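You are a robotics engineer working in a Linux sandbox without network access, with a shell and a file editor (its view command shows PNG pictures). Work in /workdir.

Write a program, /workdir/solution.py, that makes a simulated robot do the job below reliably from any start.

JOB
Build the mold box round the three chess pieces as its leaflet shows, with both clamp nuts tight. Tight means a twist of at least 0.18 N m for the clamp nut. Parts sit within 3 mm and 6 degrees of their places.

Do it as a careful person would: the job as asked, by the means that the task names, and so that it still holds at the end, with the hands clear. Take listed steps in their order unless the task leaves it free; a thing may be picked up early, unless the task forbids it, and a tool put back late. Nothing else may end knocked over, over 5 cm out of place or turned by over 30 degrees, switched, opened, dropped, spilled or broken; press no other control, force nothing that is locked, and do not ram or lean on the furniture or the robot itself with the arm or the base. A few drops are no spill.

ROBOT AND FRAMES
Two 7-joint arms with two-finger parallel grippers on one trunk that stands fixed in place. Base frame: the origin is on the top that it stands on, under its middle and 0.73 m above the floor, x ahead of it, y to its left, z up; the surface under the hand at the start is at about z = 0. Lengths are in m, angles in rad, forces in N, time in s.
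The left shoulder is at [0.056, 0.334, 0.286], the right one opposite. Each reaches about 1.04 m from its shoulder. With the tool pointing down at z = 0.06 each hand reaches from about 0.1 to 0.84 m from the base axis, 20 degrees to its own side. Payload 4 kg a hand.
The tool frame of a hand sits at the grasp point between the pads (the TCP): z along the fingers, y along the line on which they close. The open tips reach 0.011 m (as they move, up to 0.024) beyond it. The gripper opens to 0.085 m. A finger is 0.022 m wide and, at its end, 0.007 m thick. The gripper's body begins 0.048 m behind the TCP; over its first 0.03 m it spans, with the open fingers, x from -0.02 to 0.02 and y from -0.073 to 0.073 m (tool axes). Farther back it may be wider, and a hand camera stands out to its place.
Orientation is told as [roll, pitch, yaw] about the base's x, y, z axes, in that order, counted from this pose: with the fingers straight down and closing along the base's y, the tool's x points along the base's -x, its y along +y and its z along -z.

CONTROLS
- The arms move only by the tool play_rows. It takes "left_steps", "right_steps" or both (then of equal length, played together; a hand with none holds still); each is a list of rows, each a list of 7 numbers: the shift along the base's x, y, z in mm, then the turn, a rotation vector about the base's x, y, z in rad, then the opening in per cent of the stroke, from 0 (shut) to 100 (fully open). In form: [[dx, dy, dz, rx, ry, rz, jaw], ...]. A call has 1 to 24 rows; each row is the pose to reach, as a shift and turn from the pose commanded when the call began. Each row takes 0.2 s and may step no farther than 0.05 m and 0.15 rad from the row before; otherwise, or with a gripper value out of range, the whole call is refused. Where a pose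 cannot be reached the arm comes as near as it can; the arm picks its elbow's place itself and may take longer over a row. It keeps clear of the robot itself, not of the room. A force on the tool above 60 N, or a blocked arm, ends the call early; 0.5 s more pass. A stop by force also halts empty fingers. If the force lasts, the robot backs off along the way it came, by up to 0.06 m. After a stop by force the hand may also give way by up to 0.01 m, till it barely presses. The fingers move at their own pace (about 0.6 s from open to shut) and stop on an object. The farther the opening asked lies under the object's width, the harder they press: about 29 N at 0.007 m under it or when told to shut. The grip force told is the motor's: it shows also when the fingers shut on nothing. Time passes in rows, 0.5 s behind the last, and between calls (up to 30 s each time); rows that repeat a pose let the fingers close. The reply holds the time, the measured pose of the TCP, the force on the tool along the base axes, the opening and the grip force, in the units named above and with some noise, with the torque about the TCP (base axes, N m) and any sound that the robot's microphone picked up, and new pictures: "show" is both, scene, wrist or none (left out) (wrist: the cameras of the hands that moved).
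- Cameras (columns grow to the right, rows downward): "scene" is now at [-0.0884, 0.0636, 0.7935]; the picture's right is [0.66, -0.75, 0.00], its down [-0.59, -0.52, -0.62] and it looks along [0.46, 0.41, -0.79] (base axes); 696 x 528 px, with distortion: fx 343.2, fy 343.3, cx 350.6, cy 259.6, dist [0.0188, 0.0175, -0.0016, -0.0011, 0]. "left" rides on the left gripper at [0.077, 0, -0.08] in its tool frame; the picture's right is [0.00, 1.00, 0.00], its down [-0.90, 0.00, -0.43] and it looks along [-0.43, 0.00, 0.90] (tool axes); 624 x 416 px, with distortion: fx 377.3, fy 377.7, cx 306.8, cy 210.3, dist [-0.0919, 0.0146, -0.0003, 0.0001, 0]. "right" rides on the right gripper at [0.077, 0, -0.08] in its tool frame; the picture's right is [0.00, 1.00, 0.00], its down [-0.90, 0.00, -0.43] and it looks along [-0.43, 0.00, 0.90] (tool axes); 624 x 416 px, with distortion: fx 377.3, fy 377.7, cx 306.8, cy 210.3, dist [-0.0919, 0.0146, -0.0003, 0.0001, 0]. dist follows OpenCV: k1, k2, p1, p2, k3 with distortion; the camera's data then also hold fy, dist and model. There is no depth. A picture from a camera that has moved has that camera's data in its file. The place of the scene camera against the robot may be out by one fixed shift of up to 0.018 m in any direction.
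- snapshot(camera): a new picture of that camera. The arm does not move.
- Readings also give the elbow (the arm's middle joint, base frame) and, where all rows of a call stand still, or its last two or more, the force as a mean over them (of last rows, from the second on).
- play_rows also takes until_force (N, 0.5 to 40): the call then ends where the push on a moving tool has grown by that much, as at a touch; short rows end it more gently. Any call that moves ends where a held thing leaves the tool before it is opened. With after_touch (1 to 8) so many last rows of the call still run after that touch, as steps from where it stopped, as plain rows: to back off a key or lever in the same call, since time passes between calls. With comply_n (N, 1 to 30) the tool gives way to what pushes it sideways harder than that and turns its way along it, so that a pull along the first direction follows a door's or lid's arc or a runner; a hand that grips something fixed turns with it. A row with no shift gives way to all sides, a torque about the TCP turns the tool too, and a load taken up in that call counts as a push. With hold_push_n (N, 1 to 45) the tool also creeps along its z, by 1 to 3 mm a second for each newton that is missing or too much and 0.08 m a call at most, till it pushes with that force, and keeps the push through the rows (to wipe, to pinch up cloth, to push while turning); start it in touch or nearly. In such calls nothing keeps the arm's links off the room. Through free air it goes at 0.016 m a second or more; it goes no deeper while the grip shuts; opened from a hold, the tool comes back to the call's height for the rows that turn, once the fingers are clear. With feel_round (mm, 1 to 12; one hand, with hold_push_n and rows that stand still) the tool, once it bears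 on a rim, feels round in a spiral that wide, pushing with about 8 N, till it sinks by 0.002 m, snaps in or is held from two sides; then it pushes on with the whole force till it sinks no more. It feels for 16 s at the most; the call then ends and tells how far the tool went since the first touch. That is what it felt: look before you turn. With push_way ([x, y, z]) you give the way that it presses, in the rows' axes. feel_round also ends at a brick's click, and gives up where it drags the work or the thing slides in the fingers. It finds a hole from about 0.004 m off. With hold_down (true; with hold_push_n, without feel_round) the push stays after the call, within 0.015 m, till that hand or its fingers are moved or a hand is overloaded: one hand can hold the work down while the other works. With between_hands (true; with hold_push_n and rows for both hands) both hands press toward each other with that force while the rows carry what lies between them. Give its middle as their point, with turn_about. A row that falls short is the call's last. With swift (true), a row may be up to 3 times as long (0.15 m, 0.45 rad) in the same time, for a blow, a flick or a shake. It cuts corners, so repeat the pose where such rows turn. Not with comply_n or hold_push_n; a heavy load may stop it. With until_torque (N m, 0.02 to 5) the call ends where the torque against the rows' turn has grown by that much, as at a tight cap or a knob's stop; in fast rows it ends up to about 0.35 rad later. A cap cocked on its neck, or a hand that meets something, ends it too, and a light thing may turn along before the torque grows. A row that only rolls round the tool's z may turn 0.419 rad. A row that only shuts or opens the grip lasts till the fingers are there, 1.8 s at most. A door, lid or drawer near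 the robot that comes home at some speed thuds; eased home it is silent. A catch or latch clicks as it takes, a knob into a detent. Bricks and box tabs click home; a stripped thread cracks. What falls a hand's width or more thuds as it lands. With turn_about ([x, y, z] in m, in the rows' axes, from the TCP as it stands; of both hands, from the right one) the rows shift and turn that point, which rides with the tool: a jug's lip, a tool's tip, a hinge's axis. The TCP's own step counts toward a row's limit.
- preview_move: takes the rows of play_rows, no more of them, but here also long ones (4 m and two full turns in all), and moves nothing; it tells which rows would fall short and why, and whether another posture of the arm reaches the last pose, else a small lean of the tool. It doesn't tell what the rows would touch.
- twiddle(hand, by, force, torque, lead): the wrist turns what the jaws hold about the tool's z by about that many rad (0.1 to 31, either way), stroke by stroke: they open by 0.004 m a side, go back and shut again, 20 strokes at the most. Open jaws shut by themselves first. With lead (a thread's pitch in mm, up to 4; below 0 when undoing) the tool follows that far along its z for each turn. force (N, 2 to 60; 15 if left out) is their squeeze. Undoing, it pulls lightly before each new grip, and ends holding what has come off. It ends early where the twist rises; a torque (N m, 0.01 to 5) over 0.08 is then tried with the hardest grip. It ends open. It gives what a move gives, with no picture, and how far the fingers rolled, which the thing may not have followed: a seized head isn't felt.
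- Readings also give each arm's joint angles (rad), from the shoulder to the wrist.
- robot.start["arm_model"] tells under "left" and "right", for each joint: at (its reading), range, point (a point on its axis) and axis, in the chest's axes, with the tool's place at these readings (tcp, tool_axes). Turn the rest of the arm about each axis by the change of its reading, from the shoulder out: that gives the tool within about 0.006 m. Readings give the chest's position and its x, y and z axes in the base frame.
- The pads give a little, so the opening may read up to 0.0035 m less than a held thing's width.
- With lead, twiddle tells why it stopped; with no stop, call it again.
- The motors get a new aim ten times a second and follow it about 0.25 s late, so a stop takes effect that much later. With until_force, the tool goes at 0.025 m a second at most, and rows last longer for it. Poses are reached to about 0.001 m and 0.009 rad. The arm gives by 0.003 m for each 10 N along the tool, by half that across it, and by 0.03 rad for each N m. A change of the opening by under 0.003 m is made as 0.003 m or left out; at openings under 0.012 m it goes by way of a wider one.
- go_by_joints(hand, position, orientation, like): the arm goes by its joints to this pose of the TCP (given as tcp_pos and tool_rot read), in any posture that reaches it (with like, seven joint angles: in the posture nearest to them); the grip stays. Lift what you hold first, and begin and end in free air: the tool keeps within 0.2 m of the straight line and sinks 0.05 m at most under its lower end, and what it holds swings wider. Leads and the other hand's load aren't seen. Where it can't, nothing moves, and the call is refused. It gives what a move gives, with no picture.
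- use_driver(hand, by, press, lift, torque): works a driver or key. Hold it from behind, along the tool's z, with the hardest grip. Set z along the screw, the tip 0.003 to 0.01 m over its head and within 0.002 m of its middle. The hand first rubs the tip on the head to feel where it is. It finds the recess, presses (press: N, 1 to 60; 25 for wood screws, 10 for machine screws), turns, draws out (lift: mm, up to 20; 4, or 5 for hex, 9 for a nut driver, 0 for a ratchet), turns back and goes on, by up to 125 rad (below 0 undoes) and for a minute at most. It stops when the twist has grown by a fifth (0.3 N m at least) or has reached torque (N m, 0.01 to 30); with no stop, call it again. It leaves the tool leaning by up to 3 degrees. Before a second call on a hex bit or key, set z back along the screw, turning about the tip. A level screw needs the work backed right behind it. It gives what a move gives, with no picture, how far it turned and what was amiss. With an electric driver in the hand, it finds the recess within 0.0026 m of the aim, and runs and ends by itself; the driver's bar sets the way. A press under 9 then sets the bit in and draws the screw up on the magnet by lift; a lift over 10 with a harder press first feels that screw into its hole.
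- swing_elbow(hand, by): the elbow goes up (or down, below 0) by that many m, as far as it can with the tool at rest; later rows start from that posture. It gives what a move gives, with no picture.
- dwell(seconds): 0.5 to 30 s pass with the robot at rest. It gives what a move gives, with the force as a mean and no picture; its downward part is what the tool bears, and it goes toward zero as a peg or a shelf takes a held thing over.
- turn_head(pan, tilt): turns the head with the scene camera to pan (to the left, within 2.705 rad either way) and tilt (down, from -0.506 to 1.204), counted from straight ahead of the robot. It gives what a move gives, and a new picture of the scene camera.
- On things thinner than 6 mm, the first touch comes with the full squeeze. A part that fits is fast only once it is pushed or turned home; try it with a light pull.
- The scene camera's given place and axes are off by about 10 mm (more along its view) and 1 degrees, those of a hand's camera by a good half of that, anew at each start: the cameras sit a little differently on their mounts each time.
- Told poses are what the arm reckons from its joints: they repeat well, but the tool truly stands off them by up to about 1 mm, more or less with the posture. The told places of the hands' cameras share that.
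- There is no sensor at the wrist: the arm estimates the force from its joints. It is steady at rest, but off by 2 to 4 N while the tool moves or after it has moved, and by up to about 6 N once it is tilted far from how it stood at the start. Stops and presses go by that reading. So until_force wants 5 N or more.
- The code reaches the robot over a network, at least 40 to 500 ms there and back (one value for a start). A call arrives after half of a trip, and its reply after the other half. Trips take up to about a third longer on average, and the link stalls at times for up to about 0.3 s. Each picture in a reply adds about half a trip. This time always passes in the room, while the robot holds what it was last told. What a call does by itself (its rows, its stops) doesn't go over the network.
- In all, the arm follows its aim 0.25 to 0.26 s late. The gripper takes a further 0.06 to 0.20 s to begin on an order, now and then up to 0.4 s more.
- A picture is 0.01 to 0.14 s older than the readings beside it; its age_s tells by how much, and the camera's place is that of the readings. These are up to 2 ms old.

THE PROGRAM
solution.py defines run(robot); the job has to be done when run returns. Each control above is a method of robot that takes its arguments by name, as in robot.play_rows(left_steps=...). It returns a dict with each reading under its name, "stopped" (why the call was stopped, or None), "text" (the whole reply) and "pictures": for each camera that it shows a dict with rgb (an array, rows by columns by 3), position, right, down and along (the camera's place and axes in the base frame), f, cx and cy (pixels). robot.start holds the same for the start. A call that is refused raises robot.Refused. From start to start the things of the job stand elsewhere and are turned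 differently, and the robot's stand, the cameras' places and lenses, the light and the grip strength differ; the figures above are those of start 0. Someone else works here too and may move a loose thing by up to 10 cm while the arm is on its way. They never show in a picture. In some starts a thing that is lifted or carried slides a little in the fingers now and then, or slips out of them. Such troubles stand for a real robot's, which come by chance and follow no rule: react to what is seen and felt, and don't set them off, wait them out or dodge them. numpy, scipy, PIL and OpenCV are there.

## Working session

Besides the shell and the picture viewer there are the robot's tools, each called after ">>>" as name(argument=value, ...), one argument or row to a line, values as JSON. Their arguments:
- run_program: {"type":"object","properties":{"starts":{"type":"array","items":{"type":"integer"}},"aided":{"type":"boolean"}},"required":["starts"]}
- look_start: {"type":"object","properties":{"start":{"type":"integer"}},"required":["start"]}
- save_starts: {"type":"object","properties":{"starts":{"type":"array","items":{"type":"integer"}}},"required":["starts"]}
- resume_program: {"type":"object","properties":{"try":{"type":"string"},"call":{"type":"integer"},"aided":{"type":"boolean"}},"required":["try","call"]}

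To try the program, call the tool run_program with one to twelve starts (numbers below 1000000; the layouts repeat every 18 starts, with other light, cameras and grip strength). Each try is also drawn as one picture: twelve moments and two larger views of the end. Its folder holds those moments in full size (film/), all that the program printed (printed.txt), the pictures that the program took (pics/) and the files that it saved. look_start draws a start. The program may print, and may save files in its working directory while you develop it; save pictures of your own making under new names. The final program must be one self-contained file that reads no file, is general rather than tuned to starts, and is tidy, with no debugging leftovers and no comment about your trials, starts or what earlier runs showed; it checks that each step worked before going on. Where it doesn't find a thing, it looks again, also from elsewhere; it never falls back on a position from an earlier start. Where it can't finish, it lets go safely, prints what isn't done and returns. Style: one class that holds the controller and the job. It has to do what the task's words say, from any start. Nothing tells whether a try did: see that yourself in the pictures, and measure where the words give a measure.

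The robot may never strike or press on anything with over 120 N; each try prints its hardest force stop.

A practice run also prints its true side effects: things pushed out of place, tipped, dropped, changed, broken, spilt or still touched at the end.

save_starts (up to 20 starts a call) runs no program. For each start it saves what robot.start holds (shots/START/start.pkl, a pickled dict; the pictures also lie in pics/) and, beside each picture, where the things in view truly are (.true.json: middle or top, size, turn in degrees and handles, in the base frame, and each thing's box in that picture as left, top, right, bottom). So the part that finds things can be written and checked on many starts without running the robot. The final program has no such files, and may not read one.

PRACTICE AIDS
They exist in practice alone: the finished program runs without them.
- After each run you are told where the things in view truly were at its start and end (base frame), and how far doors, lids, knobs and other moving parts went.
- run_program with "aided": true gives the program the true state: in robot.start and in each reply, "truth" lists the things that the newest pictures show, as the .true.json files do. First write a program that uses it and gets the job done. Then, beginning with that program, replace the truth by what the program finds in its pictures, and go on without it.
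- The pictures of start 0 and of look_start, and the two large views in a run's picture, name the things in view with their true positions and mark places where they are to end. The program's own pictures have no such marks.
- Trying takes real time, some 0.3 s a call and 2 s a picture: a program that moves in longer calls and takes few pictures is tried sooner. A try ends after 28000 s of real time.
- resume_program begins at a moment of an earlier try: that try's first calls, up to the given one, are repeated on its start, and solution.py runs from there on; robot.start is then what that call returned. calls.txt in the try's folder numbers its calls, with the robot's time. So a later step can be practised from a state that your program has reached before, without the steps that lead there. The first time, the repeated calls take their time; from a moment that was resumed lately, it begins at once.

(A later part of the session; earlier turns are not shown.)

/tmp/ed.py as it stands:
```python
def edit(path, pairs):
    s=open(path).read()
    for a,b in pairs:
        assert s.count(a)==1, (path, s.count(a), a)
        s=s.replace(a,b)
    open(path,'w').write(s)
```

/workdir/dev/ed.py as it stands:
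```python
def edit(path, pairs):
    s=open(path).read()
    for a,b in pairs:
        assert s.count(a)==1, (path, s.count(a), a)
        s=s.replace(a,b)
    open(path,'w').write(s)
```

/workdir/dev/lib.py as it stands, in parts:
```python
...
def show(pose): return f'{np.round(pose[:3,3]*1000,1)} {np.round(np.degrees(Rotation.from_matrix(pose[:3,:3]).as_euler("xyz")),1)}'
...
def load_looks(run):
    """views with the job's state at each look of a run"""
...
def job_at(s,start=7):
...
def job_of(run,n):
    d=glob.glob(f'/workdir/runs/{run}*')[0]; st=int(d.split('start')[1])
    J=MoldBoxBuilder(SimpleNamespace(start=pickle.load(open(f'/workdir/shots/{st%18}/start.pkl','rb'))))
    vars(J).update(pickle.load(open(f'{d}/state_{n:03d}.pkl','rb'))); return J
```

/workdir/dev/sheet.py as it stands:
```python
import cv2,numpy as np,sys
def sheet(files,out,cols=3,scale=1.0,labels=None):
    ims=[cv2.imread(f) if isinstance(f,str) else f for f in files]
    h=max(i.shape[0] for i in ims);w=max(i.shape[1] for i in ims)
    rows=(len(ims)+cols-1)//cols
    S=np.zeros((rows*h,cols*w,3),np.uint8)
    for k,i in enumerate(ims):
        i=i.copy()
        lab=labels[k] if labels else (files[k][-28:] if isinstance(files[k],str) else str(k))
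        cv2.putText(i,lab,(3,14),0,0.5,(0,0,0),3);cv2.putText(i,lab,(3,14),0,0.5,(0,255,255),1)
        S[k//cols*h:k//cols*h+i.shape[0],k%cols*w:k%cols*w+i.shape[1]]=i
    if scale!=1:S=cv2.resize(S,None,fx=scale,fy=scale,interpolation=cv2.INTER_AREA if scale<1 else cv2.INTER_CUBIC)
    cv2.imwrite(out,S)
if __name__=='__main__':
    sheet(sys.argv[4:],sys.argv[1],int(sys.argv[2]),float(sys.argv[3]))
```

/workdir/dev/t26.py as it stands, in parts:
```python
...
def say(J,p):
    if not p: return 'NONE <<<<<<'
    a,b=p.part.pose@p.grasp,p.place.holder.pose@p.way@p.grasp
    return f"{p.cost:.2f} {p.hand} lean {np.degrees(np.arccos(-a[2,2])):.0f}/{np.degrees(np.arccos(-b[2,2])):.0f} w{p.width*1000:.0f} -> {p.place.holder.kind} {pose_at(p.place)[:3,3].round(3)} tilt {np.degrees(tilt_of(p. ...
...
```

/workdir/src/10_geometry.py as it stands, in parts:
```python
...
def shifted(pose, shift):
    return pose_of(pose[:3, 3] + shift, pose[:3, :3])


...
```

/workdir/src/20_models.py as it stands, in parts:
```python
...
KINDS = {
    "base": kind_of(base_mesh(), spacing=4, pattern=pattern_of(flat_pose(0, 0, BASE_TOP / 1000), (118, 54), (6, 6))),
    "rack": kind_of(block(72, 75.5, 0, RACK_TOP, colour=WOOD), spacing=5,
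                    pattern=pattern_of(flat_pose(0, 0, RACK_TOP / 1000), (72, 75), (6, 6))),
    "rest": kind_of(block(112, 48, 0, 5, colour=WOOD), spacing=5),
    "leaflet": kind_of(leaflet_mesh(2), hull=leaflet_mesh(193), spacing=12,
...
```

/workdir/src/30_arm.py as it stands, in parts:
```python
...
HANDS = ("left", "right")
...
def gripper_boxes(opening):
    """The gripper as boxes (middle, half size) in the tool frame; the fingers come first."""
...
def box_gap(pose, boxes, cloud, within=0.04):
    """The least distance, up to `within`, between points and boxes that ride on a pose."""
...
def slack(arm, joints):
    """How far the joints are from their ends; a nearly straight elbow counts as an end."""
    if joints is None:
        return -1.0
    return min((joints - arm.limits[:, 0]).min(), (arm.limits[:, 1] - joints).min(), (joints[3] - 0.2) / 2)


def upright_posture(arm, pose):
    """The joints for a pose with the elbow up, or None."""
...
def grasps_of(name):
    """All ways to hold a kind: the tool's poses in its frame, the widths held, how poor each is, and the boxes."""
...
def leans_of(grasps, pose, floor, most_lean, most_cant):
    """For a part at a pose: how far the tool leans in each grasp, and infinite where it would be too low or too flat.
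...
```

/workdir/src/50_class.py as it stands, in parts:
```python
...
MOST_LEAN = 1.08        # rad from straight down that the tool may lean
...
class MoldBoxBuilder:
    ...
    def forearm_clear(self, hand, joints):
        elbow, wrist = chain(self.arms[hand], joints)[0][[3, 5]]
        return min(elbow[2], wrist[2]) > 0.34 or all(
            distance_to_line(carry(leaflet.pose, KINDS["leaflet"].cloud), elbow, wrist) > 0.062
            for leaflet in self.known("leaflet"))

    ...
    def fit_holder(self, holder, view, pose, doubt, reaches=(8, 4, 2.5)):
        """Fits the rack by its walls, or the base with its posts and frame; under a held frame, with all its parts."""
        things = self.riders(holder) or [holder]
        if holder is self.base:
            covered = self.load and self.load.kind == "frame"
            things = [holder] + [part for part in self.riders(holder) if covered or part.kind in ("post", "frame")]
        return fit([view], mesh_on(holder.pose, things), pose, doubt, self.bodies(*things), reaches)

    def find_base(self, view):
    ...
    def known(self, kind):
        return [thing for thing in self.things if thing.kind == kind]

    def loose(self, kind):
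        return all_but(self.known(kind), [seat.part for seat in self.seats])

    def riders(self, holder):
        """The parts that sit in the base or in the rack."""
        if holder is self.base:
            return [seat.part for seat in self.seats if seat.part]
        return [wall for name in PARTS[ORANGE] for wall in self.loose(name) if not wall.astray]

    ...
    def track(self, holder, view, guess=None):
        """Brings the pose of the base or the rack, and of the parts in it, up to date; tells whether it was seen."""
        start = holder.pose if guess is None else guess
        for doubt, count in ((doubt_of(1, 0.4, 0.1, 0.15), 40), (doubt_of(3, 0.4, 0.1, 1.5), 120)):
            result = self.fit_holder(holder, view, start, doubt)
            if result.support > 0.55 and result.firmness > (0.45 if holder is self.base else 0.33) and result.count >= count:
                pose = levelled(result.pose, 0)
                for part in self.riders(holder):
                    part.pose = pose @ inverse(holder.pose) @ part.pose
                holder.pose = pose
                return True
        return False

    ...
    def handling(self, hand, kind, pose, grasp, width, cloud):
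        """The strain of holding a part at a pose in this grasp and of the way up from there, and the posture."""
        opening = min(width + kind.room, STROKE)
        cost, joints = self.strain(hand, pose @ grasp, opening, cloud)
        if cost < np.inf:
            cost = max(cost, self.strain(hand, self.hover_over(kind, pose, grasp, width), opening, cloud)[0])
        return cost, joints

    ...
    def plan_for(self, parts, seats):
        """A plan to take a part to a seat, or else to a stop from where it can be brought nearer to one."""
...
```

```bash
cd /workdir; cat src/00_head.py src/20_models.py; cat dev/lib.py dev/t26.py dev/build.sh dev/resume.py
```

```text
"""Builds the mold box round the three chess pieces.

The order is the leaflet's: chess pieces, corner posts, walls, top frame, clamp nuts.
Parts are found by their colour and measured by fitting their outlines in the pictures
of the hand cameras, which are first calibrated on the mold base. Each part is looked at
before it is taken, again in the hand over its seat, and once more after it is let go.
"""
from functools import cache
from itertools import product
from types import SimpleNamespace

import cv2
import numpy as np
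from scipy.optimize import least_squares
from scipy.spatial import Delaunay, KDTree
from scipy.spatial.transform import Rotation



# ----------------------------------------------------------------------------
# The kit. Shapes are given in mm, with the origin in the middle of the underside.
# ----------------------------------------------------------------------------

BLUE, WHITE, PURPLE, GREEN, IVORY, YELLOW, ORANGE, WOOD, SHINY, STEEL, BLACK, PAPER = range(12)

SOCKET_FLOOR, POCKET_FLOOR, BASE_TOP, WALL_TOP, FRAME_TOP, THREAD_TOP, STUD_TOP = 8, 11, 16, 78, 86, 92, 97
SOCKET_X, SOCKET_Y, STUD_X = 68, 36, 102
POCKETS = {"rook": (-39, 18.4), "bishop": (2, 15.9), "pawn": (39, 13.4)}
CORNERS = ((-1, -1), (1, -1), (1, 1), (-1, 1))
RACK_SLOTS = (("short wall", -60), ("long wall", -20), ("short wall", 20), ("long wall", 60))
RACK_FLOOR, RACK_TOP = 4, 16
WALL_RELEASE = 34       # a wall held rigidly any lower down could lever a post out of its socket


def base_mesh():
    holes, floors = [], []
    for a, b in CORNERS:
        at = (a * SOCKET_X, b * SOCKET_Y)
        holes.append([(z, rectangle(half, half, *at))
                      for z, half in ((0, 10.25), (BASE_TOP - 2, 10.25), (BASE_TOP, 11.1))])
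        floors.append(block(10.25, 10.25, 1, SOCKET_FLOOR, *at, colour=WHITE))
    for x, radius in POCKETS.values():
        holes.append(turned([(0, radius), (BASE_TOP - 2, radius), (BASE_TOP, radius + 0.85)], x))
        floors.append(solid(turned([(1, radius), (POCKET_FLOOR, radius)], x), colour=WHITE))
    studs = [solid(turned([(BASE_TOP, 3.3), (STUD_TOP, 3.3)], x, sides=8), colour=STEEL)
             for x in (-STUD_X, STUD_X)]
    slab = solid([(z, rectangle(118, 54)) for z in (0, BASE_TOP)], *holes, colour=BLUE)
    return joined(slab, *floors, *studs)


def post_mesh():
    """A post with its grooves toward +x and +y."""
    def section(h, g):
        return np.array([(-h, -h), (h, -h), (h, -g), (5, -g), (5, g), (h, g),
                         (h, h), (g, h), (g, 5), (-g, 5), (-g, h), (-h, h)], float)
    return solid([(0, section(8.7, 4.2)), (2.5, section(10, 3)), (66.5, section(10, 3)),
                  (69, section(8.7, 4.2))], colour=PURPLE)


def wall_mesh(half):
    rings = ((0, half - 3, 1.7), (3, half, 2.5), (59, half, 2.5), (62, half - 3, 1.7))
    return solid([(z, rectangle(x, y)) for z, x, y in rings], colour=ORANGE)


def frame_mesh():
    bevel = ((0, 1.3), (1.5, 0), (6.5, 0), (8, 1.3))
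    window = [(z, rectangle(63.8 + more, 31.8 + more)) for z, more in bevel]
    bores = [turned([(z, 3.35 + more) for z, more in bevel], x, sides=12) for x in (-STUD_X, STUD_X)]
    return solid([(z, rectangle(116, 48)) for z in (0, 8)], window, *bores, colour=GREEN)


def leaflet_mesh(foot):
    """A leaflet that leans back from the x axis toward +y, with a foot of this depth."""
    return solid([(0, rectangle(210, foot / 2, 0, foot / 2)), (265, rectangle(210, 1, 0, 134))], colour=PAPER)


def piece_mesh(*profile):
    return solid(turned(profile, sides=20), colour=IVORY)


def pattern_of(face, half, cell, window=(0, 0)):
    """Points in and round a rectangular face, weighed to tell how well a colour fills just that face."""
    grid = np.dstack(np.meshgrid(*(np.arange(step / 2 - h - 3 * cell[0], h + 3 * cell[0], step)
                                   for h, step in zip(half, cell)))).reshape(-1, 2)
    inside = (np.abs(grid) < half).all(1) & ~(np.abs(grid) < window).all(1)
    points = carry(face, np.c_[grid, np.zeros(len(grid))] / 1000)
    points[:, 2] = np.maximum(points[:, 2].round(4), 0)
    return SimpleNamespace(points=points, cell=cell[0] / 1000,
                           weights=(inside / inside.sum() - ~inside / (~inside).sum()) / 2)


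def hold_of(point, width, deep, corner=(), across=(0, 0, 0), poor=0.0):
    """A place where the pads close on a part, `width` apart, along y as turned by `across`.

    The point lies so `deep` behind the middle of the pads' tips, or so far within a `corner` of the pads.
    """
    bites = [(depth, 0) for depth in deep] + [(depth, side * (11 - depth)) for depth in corner for side in (-1, 1)]
    return SimpleNamespace(point=np.array(point) / 1000, width=width / 1000, bites=np.array(bites) / 1000,
                           across=turn(np.radians(across)), poor=poor + abs(point[0]) / 125)


def kind_of(mesh, holds=(), spins=1, turns=1, flip=None, stances=(), twists=(), room=18, floor=-np.inf,
            pattern=None, hull=None, face=None, spacing=3):
    """A kind of thing and how it is handled.

    spins: ways round its z that the holds repeat; turns: ways round that it fits its seat;
    flip: a level axis about which it may be turned over; stances: other turns in which it stays put;
    twists: turns about its z that the pads may give it as they shut;
    room: extra opening of the fingers; floor: the least height of their tips;
    hull: the room that it may take; face: the rim that is plain to see from above.
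    """
    low, high = mesh.points.min(0), mesh.points.max(0)
    middle = (low + high) / 2
    sides = [np.eye(4)] + ([turned_over(np.eye(4), middle, flip)] if flip else [])

    def ways(count):
        return np.array([side @ flat_pose(0, 0, 0, 2 * np.pi * k / count) for side in sides for k in range(count)])

    return SimpleNamespace(
        mesh=mesh, cloud=surface_points(hull or mesh, spacing / 1000), colour=mesh.colours[0], pattern=pattern,
        face=face or mesh, middle=middle, half=(high - low) / 2, box=(middle[None], (high - low)[None] / 2),
        holds=holds, spins=ways(spins), turns=ways(turns), room=room / 1000, floor=floor / 1000,
        stances=[turn(np.radians(stance)) for stance in ((0, 0, 0), *stances)], twists=np.radians((0, *twists)))


def piece_kind(mesh, height, width, **more):
    return kind_of(mesh, [hold_of((0, 0, height), width, [11], [5.5])], ROUND, ROUND, stances=[(0, 100, 0)], **more)


def wall_kind(half, edges):
    """A wall is held by its faces; one that lies flat is taken by two of its edges."""
    holds = [hold_of((0, 0, 45), 5, [9]), hold_of((0, 0, 54), 5, [6], poor=0.5)]
    holds += [hold_of(point, width, [], [3, 1.4], across, 1.5) for point, width, across in edges]
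    return kind_of(wall_mesh(half), holds, 2, 2, (0, 1, 0), [(0, 90, 0), (90, 0, 0)])


def ring_mesh(z, outer, inner):
    return solid(*(turned([(z - 0.1, radius), (z + 0.1, radius)], sides=24) for radius in (outer, inner)), colour=SHINY)


ROUND = 24
ROOK_STEM = ((0, 18), (7, 18), (8, 17), (12, 10.8), (36, 9.5), (36.2, 13.5))
NUT_BORE = ((0, 4), (1.5, 3), (12.5, 3), (14, 4))
NUT_BODY, NUT_BOSS = (0, 0, 0.009), ring_mesh(0.1, 7, 3.8)
LEAFLET_FACE = pose_of((0, 0.067, 0.1325), turn((np.arctan2(265, 134), 0, 0)))
KINDS = {
    "base": kind_of(base_mesh(), spacing=4, pattern=pattern_of(flat_pose(0, 0, BASE_TOP / 1000), (118, 54), (6, 6))),
    "rack": kind_of(block(72, 75.5, 0, RACK_TOP, colour=WOOD), spacing=5,
                    pattern=pattern_of(flat_pose(0, 0, RACK_TOP / 1000), (72, 75), (6, 6))),
    "rest": kind_of(block(112, 48, 0, 5, colour=WOOD), spacing=5),
    "leaflet": kind_of(leaflet_mesh(2), hull=leaflet_mesh(193), spacing=12,
                       pattern=pattern_of(LEAFLET_FACE, (210, 148), (12, 24))),
    "rook": piece_kind(piece_mesh(*ROOK_STEM, (44, 13.5), (47, 12)), 41, 27, face=joined(
        piece_mesh(*ROOK_STEM, (40, 13.5)), solid(turned([(40, 14), (49, 14)]), colour=BLACK))),
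    "bishop": piece_kind(piece_mesh((0, 15.5), (7, 15.5), (8, 14.5), (12, 9.6), (33.2, 4.8), (33.4, 8.9),
                                    (35, 8.9), (35.2, 4.5), (40.6, 8.4), (43.6, 8.4), (55, 1.8)), 37, 18),
    "pawn": piece_kind(piece_mesh((0, 13), (7, 13), (8, 12), (12, 8.4), (27.2, 4.4), (27.4, 8.9), (29, 8.9),
                                  (29.2, 4), (31.8, 6.6), (34.7, 7.8), (38.1, 7.8), (41, 6.6), (43.2, 4.2),
                                  (44.4, 1.4)), 31, 18),
    "post": kind_of(post_mesh(), [hold_of((0, 0, 57), 20, [12], [5.5]), hold_of((0, 0, 40), 20, [], [5.5])],
                    4, 1, (1, 1, 0), twists=(-15, 15)),
    "long wall": wall_kind(62.5, [((x, 0, 31), 62, (90, 0, 0)) for x in (0, -25, 25)]),
    "short wall": wall_kind(30.5, [((0, 0, z), 61, (0, 0, 90)) for z in (36, 46)]
                            + [((x, 0, 31), 62, (90, 0, 0)) for x in (0, 15)]),
    "frame": kind_of(frame_mesh(), [hold_of((x, 40, 4), 16, [7], [5.5, 3]) for x in (0, -22, 22, -40, 40)],
                     2, 2, (0, 1, 0), room=16, floor=-5,
                     pattern=pattern_of(flat_pose(0, 0, 0.02), (116, 48), (5, 5), (64, 32))),
    "nut": kind_of(solid(turned([(0, 7), (4, 7), (4.1, 13), (14, 13)], sides=24), turned(NUT_BORE, sides=12),
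                         colour=YELLOW), [hold_of(np.multiply(NUT_BODY, 1000), 26, [4.5], [5.5, 3])], ROUND, ROUND,
                   stances=[(0, 90, 0)], room=16, face=ring_mesh(13.9, 12.9, 3.8)),
}
SMALL_PARTS = {PURPLE: ("post",), IVORY: ("rook", "bishop", "pawn", "nut")}
PARTS = {**SMALL_PARTS, ORANGE: ("short wall", "long wall"), GREEN: ("frame",)}


def thing_of(kind, pose, astray=False):
    """A thing in the room. `seen_from` is the distance of the look that placed it; a part astray has fallen over."""
    return SimpleNamespace(kind=kind, pose=pose, astray=astray, seen_from=np.inf, sure=False, doubts=0)


def all_but(things, some):
    return [thing for thing in things if not any(thing is other for other in some)]


def mesh_on(pose, things):
    """One mesh of several things, in the frame of a pose."""
    return joined(*(moved(KINDS[thing.kind].mesh, inverse(pose) @ thing.pose) for thing in things))


def body_of(thing):
    return KINDS[thing.kind].mesh, thing.pose


def face_of(part):
    return KINDS[part.kind].mesh if part.astray else KINDS[part.kind].face


def middle_of(thing):
    return carry(thing.pose, KINDS[thing.kind].middle)


def height_of(kind, pose):
    """The heights of a kind's lowest and highest points at a pose."""
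    heights = carry(pose, kind.mesh.points)[:, 2]
    return heights.min(), heights.max()


def resting(kind, rotation, at):
    """The pose at which a kind, turned so, rests with its middle over a point."""
    pose = pose_of(-rotation @ kind.middle, rotation)
    return shifted(pose, np.asarray(at) - UP * height_of(kind, pose)[0])


def grounded(kind, pose):
    """The pose put down on the table where it nearly touches that."""
    low = height_of(kind, pose)[0]
    return shifted(pose, -UP * low) if low < 0.002 else pose


def place_of(kind, holder, pose, depth=0.0, stop=0.0, astray=False):
    """A place for a part, at a pose on a holder. It meets its guide `depth` above that and is let go at `stop`."""
    return SimpleNamespace(kind=kind, holder=holder, pose=pose, depth=depth, stop=stop, astray=astray, part=None,
                           threaded=kind == "nut" and stop > 0)


def pose_at(place):
    return place.holder.pose @ place.pose


def leaflet_seats(base):
    """The places on the mold base, in the order of the leaflet's steps."""
    def seat(kind, x, y, z, quarter_turns, mouth, stop=None):
        return place_of(kind, base, flat_pose(x / 1000, y / 1000, z / 1000, quarter_turns * np.pi / 2),
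                        (mouth - z) / 1000, ((stop or z) - z) / 1000)

    return ([seat(kind, x, 0, POCKET_FLOOR, 0, BASE_TOP) for kind, (x, _) in POCKETS.items()]
            + [seat("post", a * SOCKET_X, b * SOCKET_Y, SOCKET_FLOOR, k, BASE_TOP) for k, (a, b) in enumerate(CORNERS)]
            + [seat("short wall", x, 0, BASE_TOP, 1, WALL_TOP - 1, WALL_RELEASE) for x in (-SOCKET_X, SOCKET_X)]
            + [seat("long wall", 0, y, BASE_TOP, 0, WALL_TOP - 1, WALL_RELEASE) for y in (-SOCKET_Y, SOCKET_Y)]
            + [seat("frame", 0, 0, WALL_TOP, 0, STUD_TOP)]
            + [seat("nut", x, 0, FRAME_TOP, 0, STUD_TOP, THREAD_TOP) for x in (-STUD_X, STUD_X)])


def rack_places(rack, name, stance):
    """The slots of the rack that take a wall in this stance."""
    kind = KINDS[name]
    return [place_of(name, rack, resting(kind, stance, (0, y / 1000, RACK_FLOOR / 1000)),
                     (RACK_TOP - RACK_FLOOR) / 1000, astray=stance[2, 2] < 0.9)
            for other, y in RACK_SLOTS if np.abs(stance[0]) @ kind.half < KINDS[other].half[0] + 0.001]
import glob,json,pickle,sys,time
sys.path.insert(0,'/workdir/dev')
exec(''.join(open(f).read() for f in sorted(glob.glob('/workdir/src/*.py'))))
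from sheet import sheet
np.set_printoptions(precision=4,suppress=True,linewidth=200)
def load_pic(path):
    p=json.load(open(path[:-4]+'.json')); p['rgb']=cv2.imread(path)[...,::-1].copy(); return p
def draw(view,bodies,others=(),scale=2,crop=False,size=400):
    os_=[outline(view,m,p,list(others)) for m,p in bodies]
    px=np.vstack([o.pixels for o in os_]+[np.zeros((0,2))])
    im=np.clip(view.rgb[...,::-1],0,255).astype('u1')
    if crop and len(px):
        c=(px.max(0)+px.min(0))/2; s=max(40,np.ptp(px,axis=0).max()*0.6); scale=size/2/s
        im=cv2.warpAffine(im,np.array([[scale,0,size/2-c[0]*scale],[0,scale,size/2-c[1]*scale]]),(size,size),flags=cv2.INTER_CUBIC); px=(px-c)*scale+size/2
    else:
        im=cv2.resize(im,None,fx=scale,fy=scale,interpolation=cv2.INTER_CUBIC); px=(px+0.5)*scale-0.5
    for p in px: cv2.circle(im,tuple(np.round(p).astype(int)),1 if scale>1.3 else 0,(0,0,255),-1)
    return im
def show(pose): return f'{np.round(pose[:3,3]*1000,1)} {np.round(np.degrees(Rotation.from_matrix(pose[:3,:3]).as_euler("xyz")),1)}'
def load_view(path):
    p=load_pic(path); return view_of(p,colour_cast(p['rgb']))
def load_looks(run):
    """views with the job's state at each look of a run"""
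    run=glob.glob(f'/workdir/runs/{run}*')[0]
    out=[]; f=open(f'{run}/looks.pkl','rb')
    pics={p[:-5]+'.png':json.load(open(p))['position'] for p in sorted(glob.glob(f'{run}/pics/*.json')) if 'true' not in p}
    used=set()
    while True:
        try: s=pickle.load(f)
        except EOFError: break
        c=[p for p,q in pics.items() if np.abs(np.array(q)-s['told'][:3,3]).max()<1e-6 and s['camera'] in p.split('/')[-1]]
        s['file']=([p for p in c if p not in used and '/000_' not in p] or c)[0]; used.add(s['file']); out.append(s)
    return out
def view_at(s):
    v=view_of(load_pic(s['file']),s['cast']); v.pose=s['pose']; v.camera=s['camera']; v.yaw=0
    assert np.abs(v.told-s['told']).max()<1e-3
    if s['camera'] in HANDS: v.fingers=[(finger_mesh(s['width']),s['tool'])]
    return v
def job_at(s,start=7):
    J=MoldBoxBuilder(SimpleNamespace(start=pickle.load(open(f'/workdir/shots/{start%18}/start.pkl','rb'))))
    J.things=[SimpleNamespace(**{'astray':False,'doubts':0,**t}) for t in s['things']]; b=J.known('base')
    if b: J.base.pose=b[0].pose; J.things=[J.base]+all_but(J.things,b)
    J.mounts={h:np.eye(4) for h in HANDS}
    J.parked={h:np.vstack([rod(J.arms[h].shoulder,J.arms[h].shoulder+[0,0,0.4],0.07),rod(J.resting_pose(h,1.6*g,0.27,0)[:3,3]+[0,0,0.08],J.resting_pose(h,1.6*g,0.27,0)[:3,3]+[0,0,0.3],0.11)]) for h,g in zip(HANDS,(1,-1))}
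    if b: J.area=np.vstack([carry(t.pose,KINDS[t.kind].mesh.points)[:,:2] for t in J.things if t.kind!='leaflet'])
    for seat in J.seats:
        seat.part=next((t for t in J.known(seat.kind) if np.linalg.norm(t.pose[:3,3]-pose_at(seat)[:3,3])<0.003),None)
    if s['camera'] in HANDS:
        h=s['camera']; J.active=h; J.load=s['load'] and SimpleNamespace(**{'astray':False,**s['load']})
        J.readings[h+'_tcp_pos']=s['tool'][:3,3]; J.readings[h+'_tool_rot']=tool_angles(s['tool']); J.readings[h+'_gripper_width']=s['width']
    return J
def job_of(run,n):
    d=glob.glob(f'/workdir/runs/{run}*')[0]; st=int(d.split('start')[1])
    J=MoldBoxBuilder(SimpleNamespace(start=pickle.load(open(f'/workdir/shots/{st%18}/start.pkl','rb'))))
    vars(J).update(pickle.load(open(f'{d}/state_{n:03d}.pkl','rb'))); return J
from lib import *
def say(J,p):
    if not p: return 'NONE <<<<<<'
    a,b=p.part.pose@p.grasp,p.place.holder.pose@p.way@p.grasp
    return f"{p.cost:.2f} {p.hand} lean {np.degrees(np.arccos(-a[2,2])):.0f}/{np.degrees(np.arccos(-b[2,2])):.0f} w{p.width*1000:.0f} -> {p.place.holder.kind} {pose_at(p.place)[:3,3].round(3)} tilt {np.degrees(tilt_of(p.place.pose)):.0f}"
if __name__=='__main__':
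  for run in sys.argv[1:]:
    st=int(run.split('start')[1]); L=load_looks(run) if st!=1 else None
    if L is None:
        f=open('/workdir/runs/013_start1/looks.pkl','rb'); L=[]
        try:
            while 1: L.append(pickle.load(f))
        except EOFError: pass
    s=next(s for s in L if s['camera']!='scene' and s['width']<0.08); J=job_at(s,st); print('==',run,len(J.things))
    if not J.known('rest'): J.things+=[thing_of('rest',levelled(f.pose,0)) for f in J.known('frame')]
    for seat in J.seats:
        if seat.part: continue
        for hop in range(3):
            t0=time.time(); parts=J.loose(seat.kind)
            if not parts: print('   no',seat.kind); break
            p=J.plan_for(parts,[q for q in J.seats if q.kind==seat.kind and not q.part])
            if not p or p.cost>1.5 or p.place.holder is not J.base or time.time()-t0>4: print('  ',seat.kind,(p.part if p else parts[0]).pose[:2,3].round(3),say(J,p),round(time.time()-t0,1),flush=True)
            if not p: break
            p.part.pose=pose_at(p.place)
            if p.place.holder is J.base: p.place.part=p.part; break
        if all(q.part for q in J.seats): break
#!/bin/bash
cd /workdir; cat src/*.py > solution.py; for h in "$@"; do cat dev/$h >> solution.py; done; python3 -c "import ast;ast.parse(open('solution.py').read())"
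import sys,glob,base64,zlib
run,n=sys.argv[1],int(sys.argv[2])
d=glob.glob(f"/workdir/runs/{run}*")[0]
b=base64.b64encode(zlib.compress(open(f"{d}/state_{n:03d}.pkl","rb").read())).decode()
open("/workdir/dev/res.py","w").write(f"\n_RESUME = ({n}, {b!r})\n")
print(d,len(b))
```

```bash
cd /workdir; cat > /tmp/e1.py <<'EOF'
exec(open('/workdir/dev/ed.py').read())
edit('/workdir/src/50_class.py',[
('''            covered = self.load and self.load.kind == "frame"
            things = [holder] + [part for part in self.riders(holder) if covered or part.kind in ("post", "frame")]
''','''            things = [holder] + [part for part in self.riders(holder)
                                 if self.holds("frame") or part.kind in ("post", "frame")]
'''),
('''    def loose(self, kind):
''','''    def holds(self, kind):
        return self.load is not None and self.load.kind == kind

    def loose(self, kind):
'''),
('''        start = holder.pose if guess is None else guess
''','''        start = holder.pose if guess is None else guess
        firm = 0.33 if holder is not self.base else 0.25 if self.holds("frame") else 0.45
'''),
('''result.firmness > (0.45 if holder is self.base else 0.33) and''','''result.firmness > firm and'''),
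])
EOF
python3 /tmp/e1.py; cd dev; cat > t37.py <<'EOF'
from lib import *
from t26 import say
L=load_looks('013_start15')
s=next(s for s in L if s['camera']!='scene' and s['width']<0.08); J=job_at(s,15)
for t in J.things: print(t.kind, show(t.pose))
b=J.known('bishop')[0]
for t in json.load(open(glob.glob('/workdir/shots/15/pics/*scene*true.json')[0])): print(t['name'],t['centre'])
kind=KINDS['bishop']; grasps=grasps_of('bishop')
for hand in HANDS:
    cloud=J.cloud(hand,[b]); n=0; why={}
    costs=leans_of(grasps,b.pose,0,MOST_LEAN,0.7)
    for k in np.flatnonzero(costs<np.inf):
        pose=b.pose@grasps.poses[k]
        j=upright_posture(J.arms[hand],pose); m=slack(J.arms[hand],j)
        w='slack' if m<=0.08 else 'forearm' if not J.forearm_clear(hand,j) else 'gap' if box_gap(pose,gripper_boxes(0.036),cloud)<=0.001 else 'hover' if J.handling(hand,kind,b.pose,grasps.poses[k],0.018,cloud)[0]==np.inf else 'ok'
        why[w]=why.get(w,0)+1
    print(hand,why)
EOF
python3 t37.py; grep -E "bishop" ../runs/017_start33/printed.txt | head
```

```text
base [430.8 -69.6   0. ] [  0.    0.  179.7]
leaflet [ 389.1 -198.8    1. ] [  0.    0.3 179.3]
frame [447.7  70.7  12.4] [-0.1 -0.1  0.7]
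rack [666.9 -74.3   0.8] [  0.    0.  -90.3]
short wall [606.8 -73.9   4.4] [  0.    0.  -90.3]
long wall [646.8 -74.2   4.4] [  0.    0.  -90.3]
short wall [686.8 -74.4   4.4] [  0.    0.  -90.3]
long wall [726.8 -74.6   4.4] [  0.    0.  -90.3]
pawn [235.4  12.7  -0.1] [0. 0. 0.]
nut [ 487.7 -159.4   -0.8] [-0. -0. -0.]
post [526.4 164.3   0. ] [-0.  -0.  61.6]
post [ 219.2 -133.    -0. ] [-0.   0.  85.9]
post [215.1  72.7  -0. ] [  0.    0.  -92.8]
rook [296.7 162.2   0. ] [ 0. -0.  0.]
nut [634.6 201.5  -0.1] [-0. -0.  0.]
post [138.4 -23.9  -0. ] [-0.  -0.  79.8]
bishop [ 154.9 -285.4    0. ] [ 0.  0. -0.]
[ 62 t158 c18 w153]    bishop [ 155.3 -286.    -0. ] [-0.  0.  0.] False err [ 0.3 -0.  -0.5] yaw 101 tilt 0
[ 79 t190 c22 w195] plan bishop [ 0.155 -0.286] 4.32 left lean 40/40 w18 -> base [ 0.427 -0.069  0.011] tilt 0
[ 84 t212 c23 w211] measure bishop True [ 154.8 -286.4   -0. ] [-0.  0.  0.] err [-0.2 -0.4 -0.5] yaw 101 tilt 0
[ 84 t212 c25 w215] approached bishop [ 0.155 -0.286] 4.04 left lean 40/40 w18 -> base [ 0.427 -0.069  0.011] tilt 0
[ 87 t220 c25 w221]   shows bishop True [ 0.  -0.1  0. ] err [-0.2 -0.5 -0.5] yaw 101 tilt 0
[ 89 t224 c25 w224]   forget bishop [ 0.155 -0.287  0.   ]
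[ 90 t227 c25 w227] picked bishop width 0.018 grip [-18.4   0.3  47.4] [-141.3   -9.3  -78.3]
[ 98 t246 c26 w256] inserted bishop base [-0.9, -0.8, 4.4]
[ 99 t247 c26 w257] delivered bishop base [427.9 -69.7  11. ] [  0.    0.  179.7]
[101 t250 c26 w260] filled [('resin bishop', array([ 1.9, -0. , 39. ]), 0, [0.011, 0.066])]Traceback (most recent call last):
  File "/workdir/dev/t37.py", line 7, in <module>
    for t in json.load(open(glob.glob('/workdir/shots/15/pics/*scene*true.json')[0])): print(t['name'],t['centre'])
                                                                                             ~^^^^^^^^
TypeError: string indices must be integers, not 'str'
```

```bash
cd /workdir; cat src/30_arm.py
```

```text
# ----------------------------------------------------------------------------
# Gripper and arm
# ----------------------------------------------------------------------------

HANDS = ("left", "right")
STROKE = 0.085
CAMERA_AT = np.array([0.077, 0.0, -0.08])
CAMERA_LOOKS = np.array([-0.43, 0.0, 0.903])


def tip_reach(opening):
    """How far the finger tips stand beyond the TCP."""
    return np.sqrt(0.0575 ** 2 - (opening / 2 - 0.0057) ** 2) - 0.033


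def gripper_boxes(opening):
    """The gripper as boxes (middle, half size) in the tool frame; the fingers come first."""
    inner, tip = opening * 500, tip_reach(opening) * 1000
    finger = [(11, inner, inner + 7.5, tip - 38, tip), (8, inner + 7, inner + 14, tip - 40, tip - 9),
              (14, inner, inner + 32, tip - 58, tip - 38)]
    spans = [(-x, x, side * a, side * b, low, high) for x, a, b, low, high in finger for side in (-1, 1)]
    spans += [(-20, 20, -max(66, inner + 32), max(66, inner + 32), -95, min(tip - 58, -40)),
              (-45, 45, -45, 45, -330, -80), (-62, -38, -18, 18, -112, -68),
              (40, 104, -20, 20, -115, -70), (40, 95, -48, 48, -162, -132)]
    spans = np.array(spans).reshape(-1, 3, 2) / 1000
    return spans.mean(2), np.abs(np.diff(spans)[..., 0]) / 2


def finger_mesh(opening):
    middles, halves = (1000 * array[:6] for array in gripper_boxes(opening))
    return joined(*(block(h[0] + 1, h[1] + 0.5, m[2] - h[2], m[2] + h[2] + 1, m[0], m[1], colour=BLACK)
                    for m, h in zip(middles, halves)))


def box_gap(pose, boxes, cloud, within=0.04):
    """The least distance, up to `within`, between points and boxes that ride on a pose."""
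    middles, halves = boxes
    points = carry(inverse(pose), cloud)
    near = (points > (middles - halves).min(0) - within) & (points < (middles + halves).max(0) + within)
    beyond = np.abs(points[near.all(1)][:, None] - middles) - halves
    gaps = np.linalg.norm(np.maximum(beyond, 0), axis=2) + np.minimum(beyond.max(2), 0)
    return gaps.min(initial=within)


def lowest(pose, boxes):
    middles, halves = boxes
    return (carry(pose, middles)[:, 2] - halves @ np.abs(pose[2, :3])).min()


def tool_rotation(yaw, pitch=0.0, roll=0.0):
    return Rotation.from_euler("xyz", (roll, pitch, yaw)).as_matrix() @ TOOL_DOWN


def tool_angles(pose):
    """Roll, pitch and yaw as the robot tells them."""
    return Rotation.from_matrix(pose[:3, :3] @ TOOL_DOWN).as_euler("xyz")


def arm_of(model, chest):
    points = carry(chest, model["point"])
    axes = np.array(model["axis"]) @ chest[:3, :3].T
    tool = chest @ pose_of(model["tcp"], Rotation.from_matrix(np.array(model["tool_axes"]).T).as_matrix())
    return SimpleNamespace(at=np.array(model["at"]), limits=np.array(model["range"]), points=points,
                           axes=axes / np.linalg.norm(axes, axis=1)[:, None], tool=tool, shoulder=points[1])


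def chain(arm, joints):
    """A point on each joint's axis, these axes, and the tool's pose."""
    rotation, shift, points, axes = np.eye(3), np.zeros(3), [], []
    for point, axis, angle in zip(arm.points, arm.axes, joints - arm.at):
        points.append(rotation @ point + shift)
        axes.append(rotation @ axis)
        rotation = rotation @ turn(axis * angle)
        shift = points[-1] - rotation @ point
    return np.array(points), np.array(axes), pose_of(shift, rotation) @ arm.tool


def follow(arm, joints, pose, rounds, mobility=np.ones(7)):
    """The joints that reach a pose by the least motion, or None."""
    for _ in range(rounds):
        points, axes, tool = chain(arm, joints)
        error = np.r_[pose[:3, 3] - tool[:3, 3], cv2.Rodrigues(pose[:3, :3] @ tool[:3, :3].T)[0][:, 0]]
        if np.abs(error).max() < 0.001:
            return joints
        jacobian = np.c_[np.cross(axes, tool[:3, 3] - points), axes].T * mobility
        step = jacobian.T @ np.linalg.solve(jacobian @ jacobian.T + 1e-4 * np.eye(6), error)
        joints = joints + step * min(1, 0.6 / np.abs(step).max())
    return None


def slack(arm, joints):
    """How far the joints are from their ends; a nearly straight elbow counts as an end."""
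    if joints is None:
        return -1.0
    return min((joints - arm.limits[:, 0]).min(), (arm.limits[:, 1] - joints).min(), (joints[3] - 0.2) / 2)


def upright_posture(arm, pose):
    """The joints for a pose with the elbow up, or None."""
    wrist = pose[:3, 3] - pose[:3, 2] * np.linalg.norm(arm.points[5] - arm.tool[:3, 3]) - arm.shoulder
    if not 0.235 < np.linalg.norm(wrist) < 0.735:
        return None
    bearing, way = np.arctan2(wrist[1], wrist[0]), np.sign(arm.axes[0, 2])
    seed = [way * bearing, 0.6, 0, 1.6, 0, 0.95, np.pi - way * (bearing - tool_angles(pose)[2])]
    joints = follow(arm, np.array(seed), pose, 25, np.array([1, 1, 0, 1, 1, 1, 1]))
    return None if joints is None else (joints + np.pi) % (2 * np.pi) - np.pi


def route(start, goal, height, extra_turn, pivot=None):
    """Poses up to a height, across (straight, or round a pivot) and down to the goal."""
    first, last = tool_angles(start), tool_angles(goal)
    last[2] = first[2] + (last[2] - first[2] + np.pi) % (2 * np.pi) - np.pi + extra_turn
    a, b = (np.r_[pose[:2, 3], max(height, pose[2, 3])] for pose in (start, goal))
    path = line(start, pose_of(a, start[:3, :3]))
    count = int(max(np.linalg.norm(b - a) / 0.012, np.abs(last - first).max() / 0.06)) + 1
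    for t in np.arange(1, count + 1) / count:
        at = a + t * (b - a)
        if pivot is not None:
            u, v = (complex(*(end[:2] - pivot[:2])) for end in (a, b))
            spot = np.exp(np.log(u) + t * (np.log(v) - np.log(u)))
            at[:2] = pivot[:2] + [spot.real, spot.imag]
        path.append(pose_of(at, tool_rotation(*(first + t * (last - first))[::-1])))
    return path + line(path[-1], goal)[1:]


def between(a, b, t):
    rotation = turn(t * turn_vector(b[:3, :3] @ a[:3, :3].T)) @ a[:3, :3]
    return pose_of(a[:3, 3] + t * (b[:3, 3] - a[:3, 3]), rotation)


def step_between(a, b):
    """The shift and the turn from one pose to another, in base axes."""
    return np.r_[b[:3, 3] - a[:3, 3], turn_vector(b[:3, :3] @ a[:3, :3].T)]


def line(start, goal):
    step = step_between(start, goal)
    count = int(max(np.linalg.norm(step[:3]) / 0.012, np.linalg.norm(step[3:]) / 0.06)) + 1
    return [between(start, goal, t) for t in np.arange(count + 1) / count]


def paced(path, stride, eased):
    """One pose per row along a path, at most `stride` m and 0.125 rad apart."""
    steps = np.array([step_between(a, b) for a, b in zip(path, path[1:])])
    cost = np.maximum(np.linalg.norm(steps[:, :3], axis=1) / stride, np.linalg.norm(steps[:, 3:], axis=1) / 0.125)
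    marks = np.r_[0, np.cumsum(cost + 1e-6)]
    speeds = np.ones(int(np.ceil(marks[-1])))
    if eased:
        speeds = np.r_[0.4, speeds, 0.4]
    places = np.interp(np.cumsum(speeds) / speeds.sum() * marks[-1], marks, np.arange(len(path)))
    lows = np.minimum(places.astype(int), len(path) - 2)
    return [between(path[k], path[k + 1], at - k) for k, at in zip(lows, places)]


def rod(a, b, radius):
    """Points on a rod with round ends."""
    k = np.arange(100) + 0.5
    ring = np.sqrt(1 - (1 - k / 50) ** 2)
    ball = radius * np.c_[ring * np.cos(2.4 * k), ring * np.sin(2.4 * k), 1 - k / 50]
    return (np.linspace(a, b, int(np.linalg.norm(np.subtract(a, b)) / 0.03) + 2)[:, None] + ball).reshape(-1, 3)


def trunk_cloud(arms):
    """Points on the trunk, the mast and the arms' columns."""
    return np.vstack([rod((0, 0, 0), (0, 0, 0.3), 0.055), rod((-0.05, 0, 0.3), (-0.05, 0, 0.8), 0.04)]
                     + [rod(arm.points[0] * [1, 1, 0], arm.shoulder, 0.064) for arm in arms])


def trunk_bodies(arms):
    """The parts of the robot that stand on the table and can hide things."""
    feet = [(0, 0, 100)] + [(*1000 * arm.points[0, :2], 350) for arm in arms]
    return [(solid(turned([(0, 50), (top, 50)], x, y, 12), colour=WHITE), np.eye(4)) for x, y, top in feet]


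def aimed_tool(target, distance, yaw, slant):
    """The tool's pose when its camera has the target a little above the middle of its picture."""
    sight = np.array([-0.3, 0.0, 0.954])
    rotation = tool_rotation(yaw, 0.305 - slant)
    return pose_of(target - rotation @ (distance * sight + CAMERA_AT), rotation)


@cache
def grasps_of(name):
    """All ways to hold a kind: the tool's poses in its frame, the widths held, how poor each is, and the boxes."""
    kind, found = KINDS[name], {}
    for hold, roll, flip in product(kind.holds, np.radians(np.arange(0, 360, 10)), (0, np.pi)):
        rotation, boxes = hold.across @ tool_rotation(0, roll) @ turn((0, 0, flip)), gripper_boxes(hold.width)
        for depth, side in hold.bites:
            pose = pose_of(hold.point - rotation @ (side, 0, tip_reach(hold.width) - depth), rotation)
            if box_gap(pose, boxes, kind.cloud) > -0.0012 and lowest(pose, boxes) > kind.floor:
                poor = hold.poor + (0.75 - 80 * depth if side else 0)
                for spun in kind.spins @ pose:
                    found[(spun.round(4) + 0.0).tobytes()] = (spun, hold.width, poor, *boxes)
    poses, widths, poor, middles, halves = map(np.array, zip(*found.values()))
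    return SimpleNamespace(poses=poses, widths=widths, poor=poor, middles=middles, halves=halves)


def leans_of(grasps, pose, floor, most_lean, most_cant):
    """For a part at a pose: how far the tool leans in each grasp, and infinite where it would be too low or too flat.

    The cant is the slope of the line on which the fingers close.
    """
    rows = pose[2] @ grasps.poses
    lows = (grasps.middles @ rows[:, :3, None] - grasps.halves @ np.abs(rows[:, :3, None]))[..., 0] + rows[:, 3:]
    lean, cant = np.arccos(np.clip(-rows[:, 2], -1, 1)), np.abs(rows[:, 1])
    fine = (lean < most_lean) & (cant < most_cant) & (lows[:, :4].min(1) > floor + 0.0004) & (lows[:, 4:].min(1) > 0.006)
    return np.where(fine, lean + 2 * cant, np.inf)
```

```bash
cd /workdir/dev; sed -i '/for t in json.load/d' t37.py; python3 t37.py | tail -3; grep -E "leaflet" ../runs/017_start33/printed.txt | head -3
```

```text
bishop [ 154.9 -285.4    0. ] [ 0.  0. -0.]
left {'gap': 603, 'slack': 253, 'forearm': 18}
right {'slack': 803, 'gap': 58, 'forearm': 13}
[ 34 t107 c7 w97]    leaflet [ 419.2 -190.7    0.1] [ -2.1  -0.  179.1] False err [-6.3  3.  -4.1] yaw 0 tilt 0
[ 62 t158 c18 w153]    leaflet [ 425.5 -199.2    2.7] [ -2.5  -0.1 178.9] False 
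```

```bash
cd /workdir/dev; ls ../runs/017_start33/state* | head -5; ls ../runs/017_start31/state* | tr '\n' ' '; cat > t38.py <<'EOF'
from lib import *
from t26 import say
J=job_of('017_start33',int(sorted(glob.glob('/workdir/runs/017_start33/state*'))[1][-7:-4]))
for t in J.things: print(t.kind, show(t.pose))
b=J.known('bishop')[0]
kind=KINDS['bishop']; grasps=grasps_of('bishop')
L=J.known('leaflet')[0]; p0=L.pose.copy()
for d in [(0,0),(0.005,0),(-0.005,0),(0,0.005),(0,-0.005),(-0.012,0),(0,-0.012)]:
  L.pose=shifted(p0,np.r_[d,0])
  for hand in HANDS:
    cloud=J.cloud(hand,[b]); n=0; why={}
    costs=leans_of(grasps,b.pose,0,MOST_LEAN,0.7)
    for k in np.flatnonzero(costs<np.inf):
        pose=b.pose@grasps.poses[k]
        j=upright_posture(J.arms[hand],pose); m=slack(J.arms[hand],j)
        w='slack' if m<=0.08 else 'forearm' if not J.forearm_clear(hand,j) else 'gap' if box_gap(pose,gripper_boxes(0.036),cloud)<=0.001 else 'hover' if J.handling(hand,kind,b.pose,grasps.poses[k],0.018,cloud)[0]==np.inf else 'ok'
        why[w]=why.get(w,0)+1
    print(d,hand,why)
L.pose=p0
print(say(J,J.plan_for([b],[J.seats[1]])))
J=job_of('017_start31',219)
for s in J.seats: s.threaded=s.kind=='nut'
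for p in J.loose('post'): print(p.pose[:3,3], say(J,J.plan_for([p],[s for s in J.seats if s.kind=='post' and not s.part])))
EOF
python3 t38.py
```

```text
../runs/017_start33/state_034.pkl
../runs/017_start33/state_062.pkl
../runs/017_start33/state_079.pkl
../runs/017_start33/state_101.pkl
../runs/017_start33/state_118.pkl
../runs/017_start31/state_049.pkl ../runs/017_start31/state_073.pkl ../runs/017_start31/state_090.pkl ../runs/017_start31/state_119.pkl ../runs/017_start31/state_136.pkl ../runs/017_start31/state_153.pkl ../runs/017_start31/state_170.pkl ../runs/017_start31/state_190.pkl ../runs/017_start31/state_219.pkl ../runs/017_start31/state_221.pkl leaflet [ 425.5 -199.2    2.7] [ -2.5  -0.1 178.9]
base [429.9 -69.8   0. ] [  0.    0.  179.8]
frame [446.3  70.3  13.1] [-0.5  0.3  0.9]
rest [446.3  70.3   0. ] [0.  0.  0.9]
rack [666.  -73.6   0. ] [  0.    0.  -90.2]
short wall [605.9 -73.5   4. ] [ -0.    0.  -90.2]
long wall [645.9 -73.6   4. ] [ -0.    0.  -90.2]
short wall [685.9 -73.7   4. ] [ -0.    0.  -90.2]
long wall [725.9 -73.8   4. ] [ -0.    0.  -90.2]
nut [ 486.6 -160.    -0.5] [0. 0. 0.]
post [528.5 170.4  -0. ] [  0.  -0. -69.]
post [ 217. -134.    0.] [-0.   0.  85.9]
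post [212.6  71.5   0. ] [ 0.  -0.  88.7]
pawn [232.3  12.1  -0.2] [-0. -0.  0.]
rook [296.7 159.5  -0. ] [-0.  0. -0.]
nut [632.1 201.5  -0.1] [-0. -0.  0.]
post [135.1 -24.7   0. ] [ 0.  -0.  79.9]
bishop [ 155.3 -286.    -0. ] [-0.  0.  0.]
(0, 0) left {'gap': 606, 'slack': 255, 'forearm': 12, 'ok': 1}
(0, 0) right {'slack': 802, 'gap': 57, 'forearm': 15}
(0.005, 0) left {'gap': 604, 'slack': 255, 'forearm': 14, 'ok': 1}
(0.005, 0) right {'slack': 802, 'gap': 57, 'forearm': 15}
(-0.005, 0) left {'gap': 605, 'slack': 255, 'forearm': 13, 'ok': 1}
(-0.005, 0) right {'slack': 802, 'gap': 57, 'forearm': 15}
(0, 0.005) left {'gap': 602, 'slack': 255, 'forearm': 16, 'ok': 1}
(0, 0.005) right {'slack': 802, 'gap': 57, 'forearm': 15}
(0, -0.005) left {'gap': 608, 'slack': 255, 'forearm': 10, 'ok': 1}
(0, -0.005) right {'slack': 802, 'gap': 57, 'forearm': 15}
(-0.012, 0) left {'gap': 605, 'slack': 255, 'forearm': 13, 'ok': 1}
(-0.012, 0) right {'slack': 802, 'gap': 57, 'forearm': 15}
(0, -0.012) left {'gap': 604, 'slack': 255, 'forearm': 10, 'ok': 5}
(0, -0.012) right {'slack': 802, 'gap': 55, 'forearm': 15, 'ok': 2}Traceback (most recent call last):
  File "/workdir/dev/t38.py", line 20, in <module>
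    print(say(J,J.plan_for([b],[J.seats[1]])))
                ~~~~~~~~~~^^^^^^^^^^^^^^^^^^
  File "<string>", line 1727, in plan_for
  File "<string>", line 1693, in plan
AttributeError: 'types.SimpleNamespace' object has no attribute 'threaded'
```

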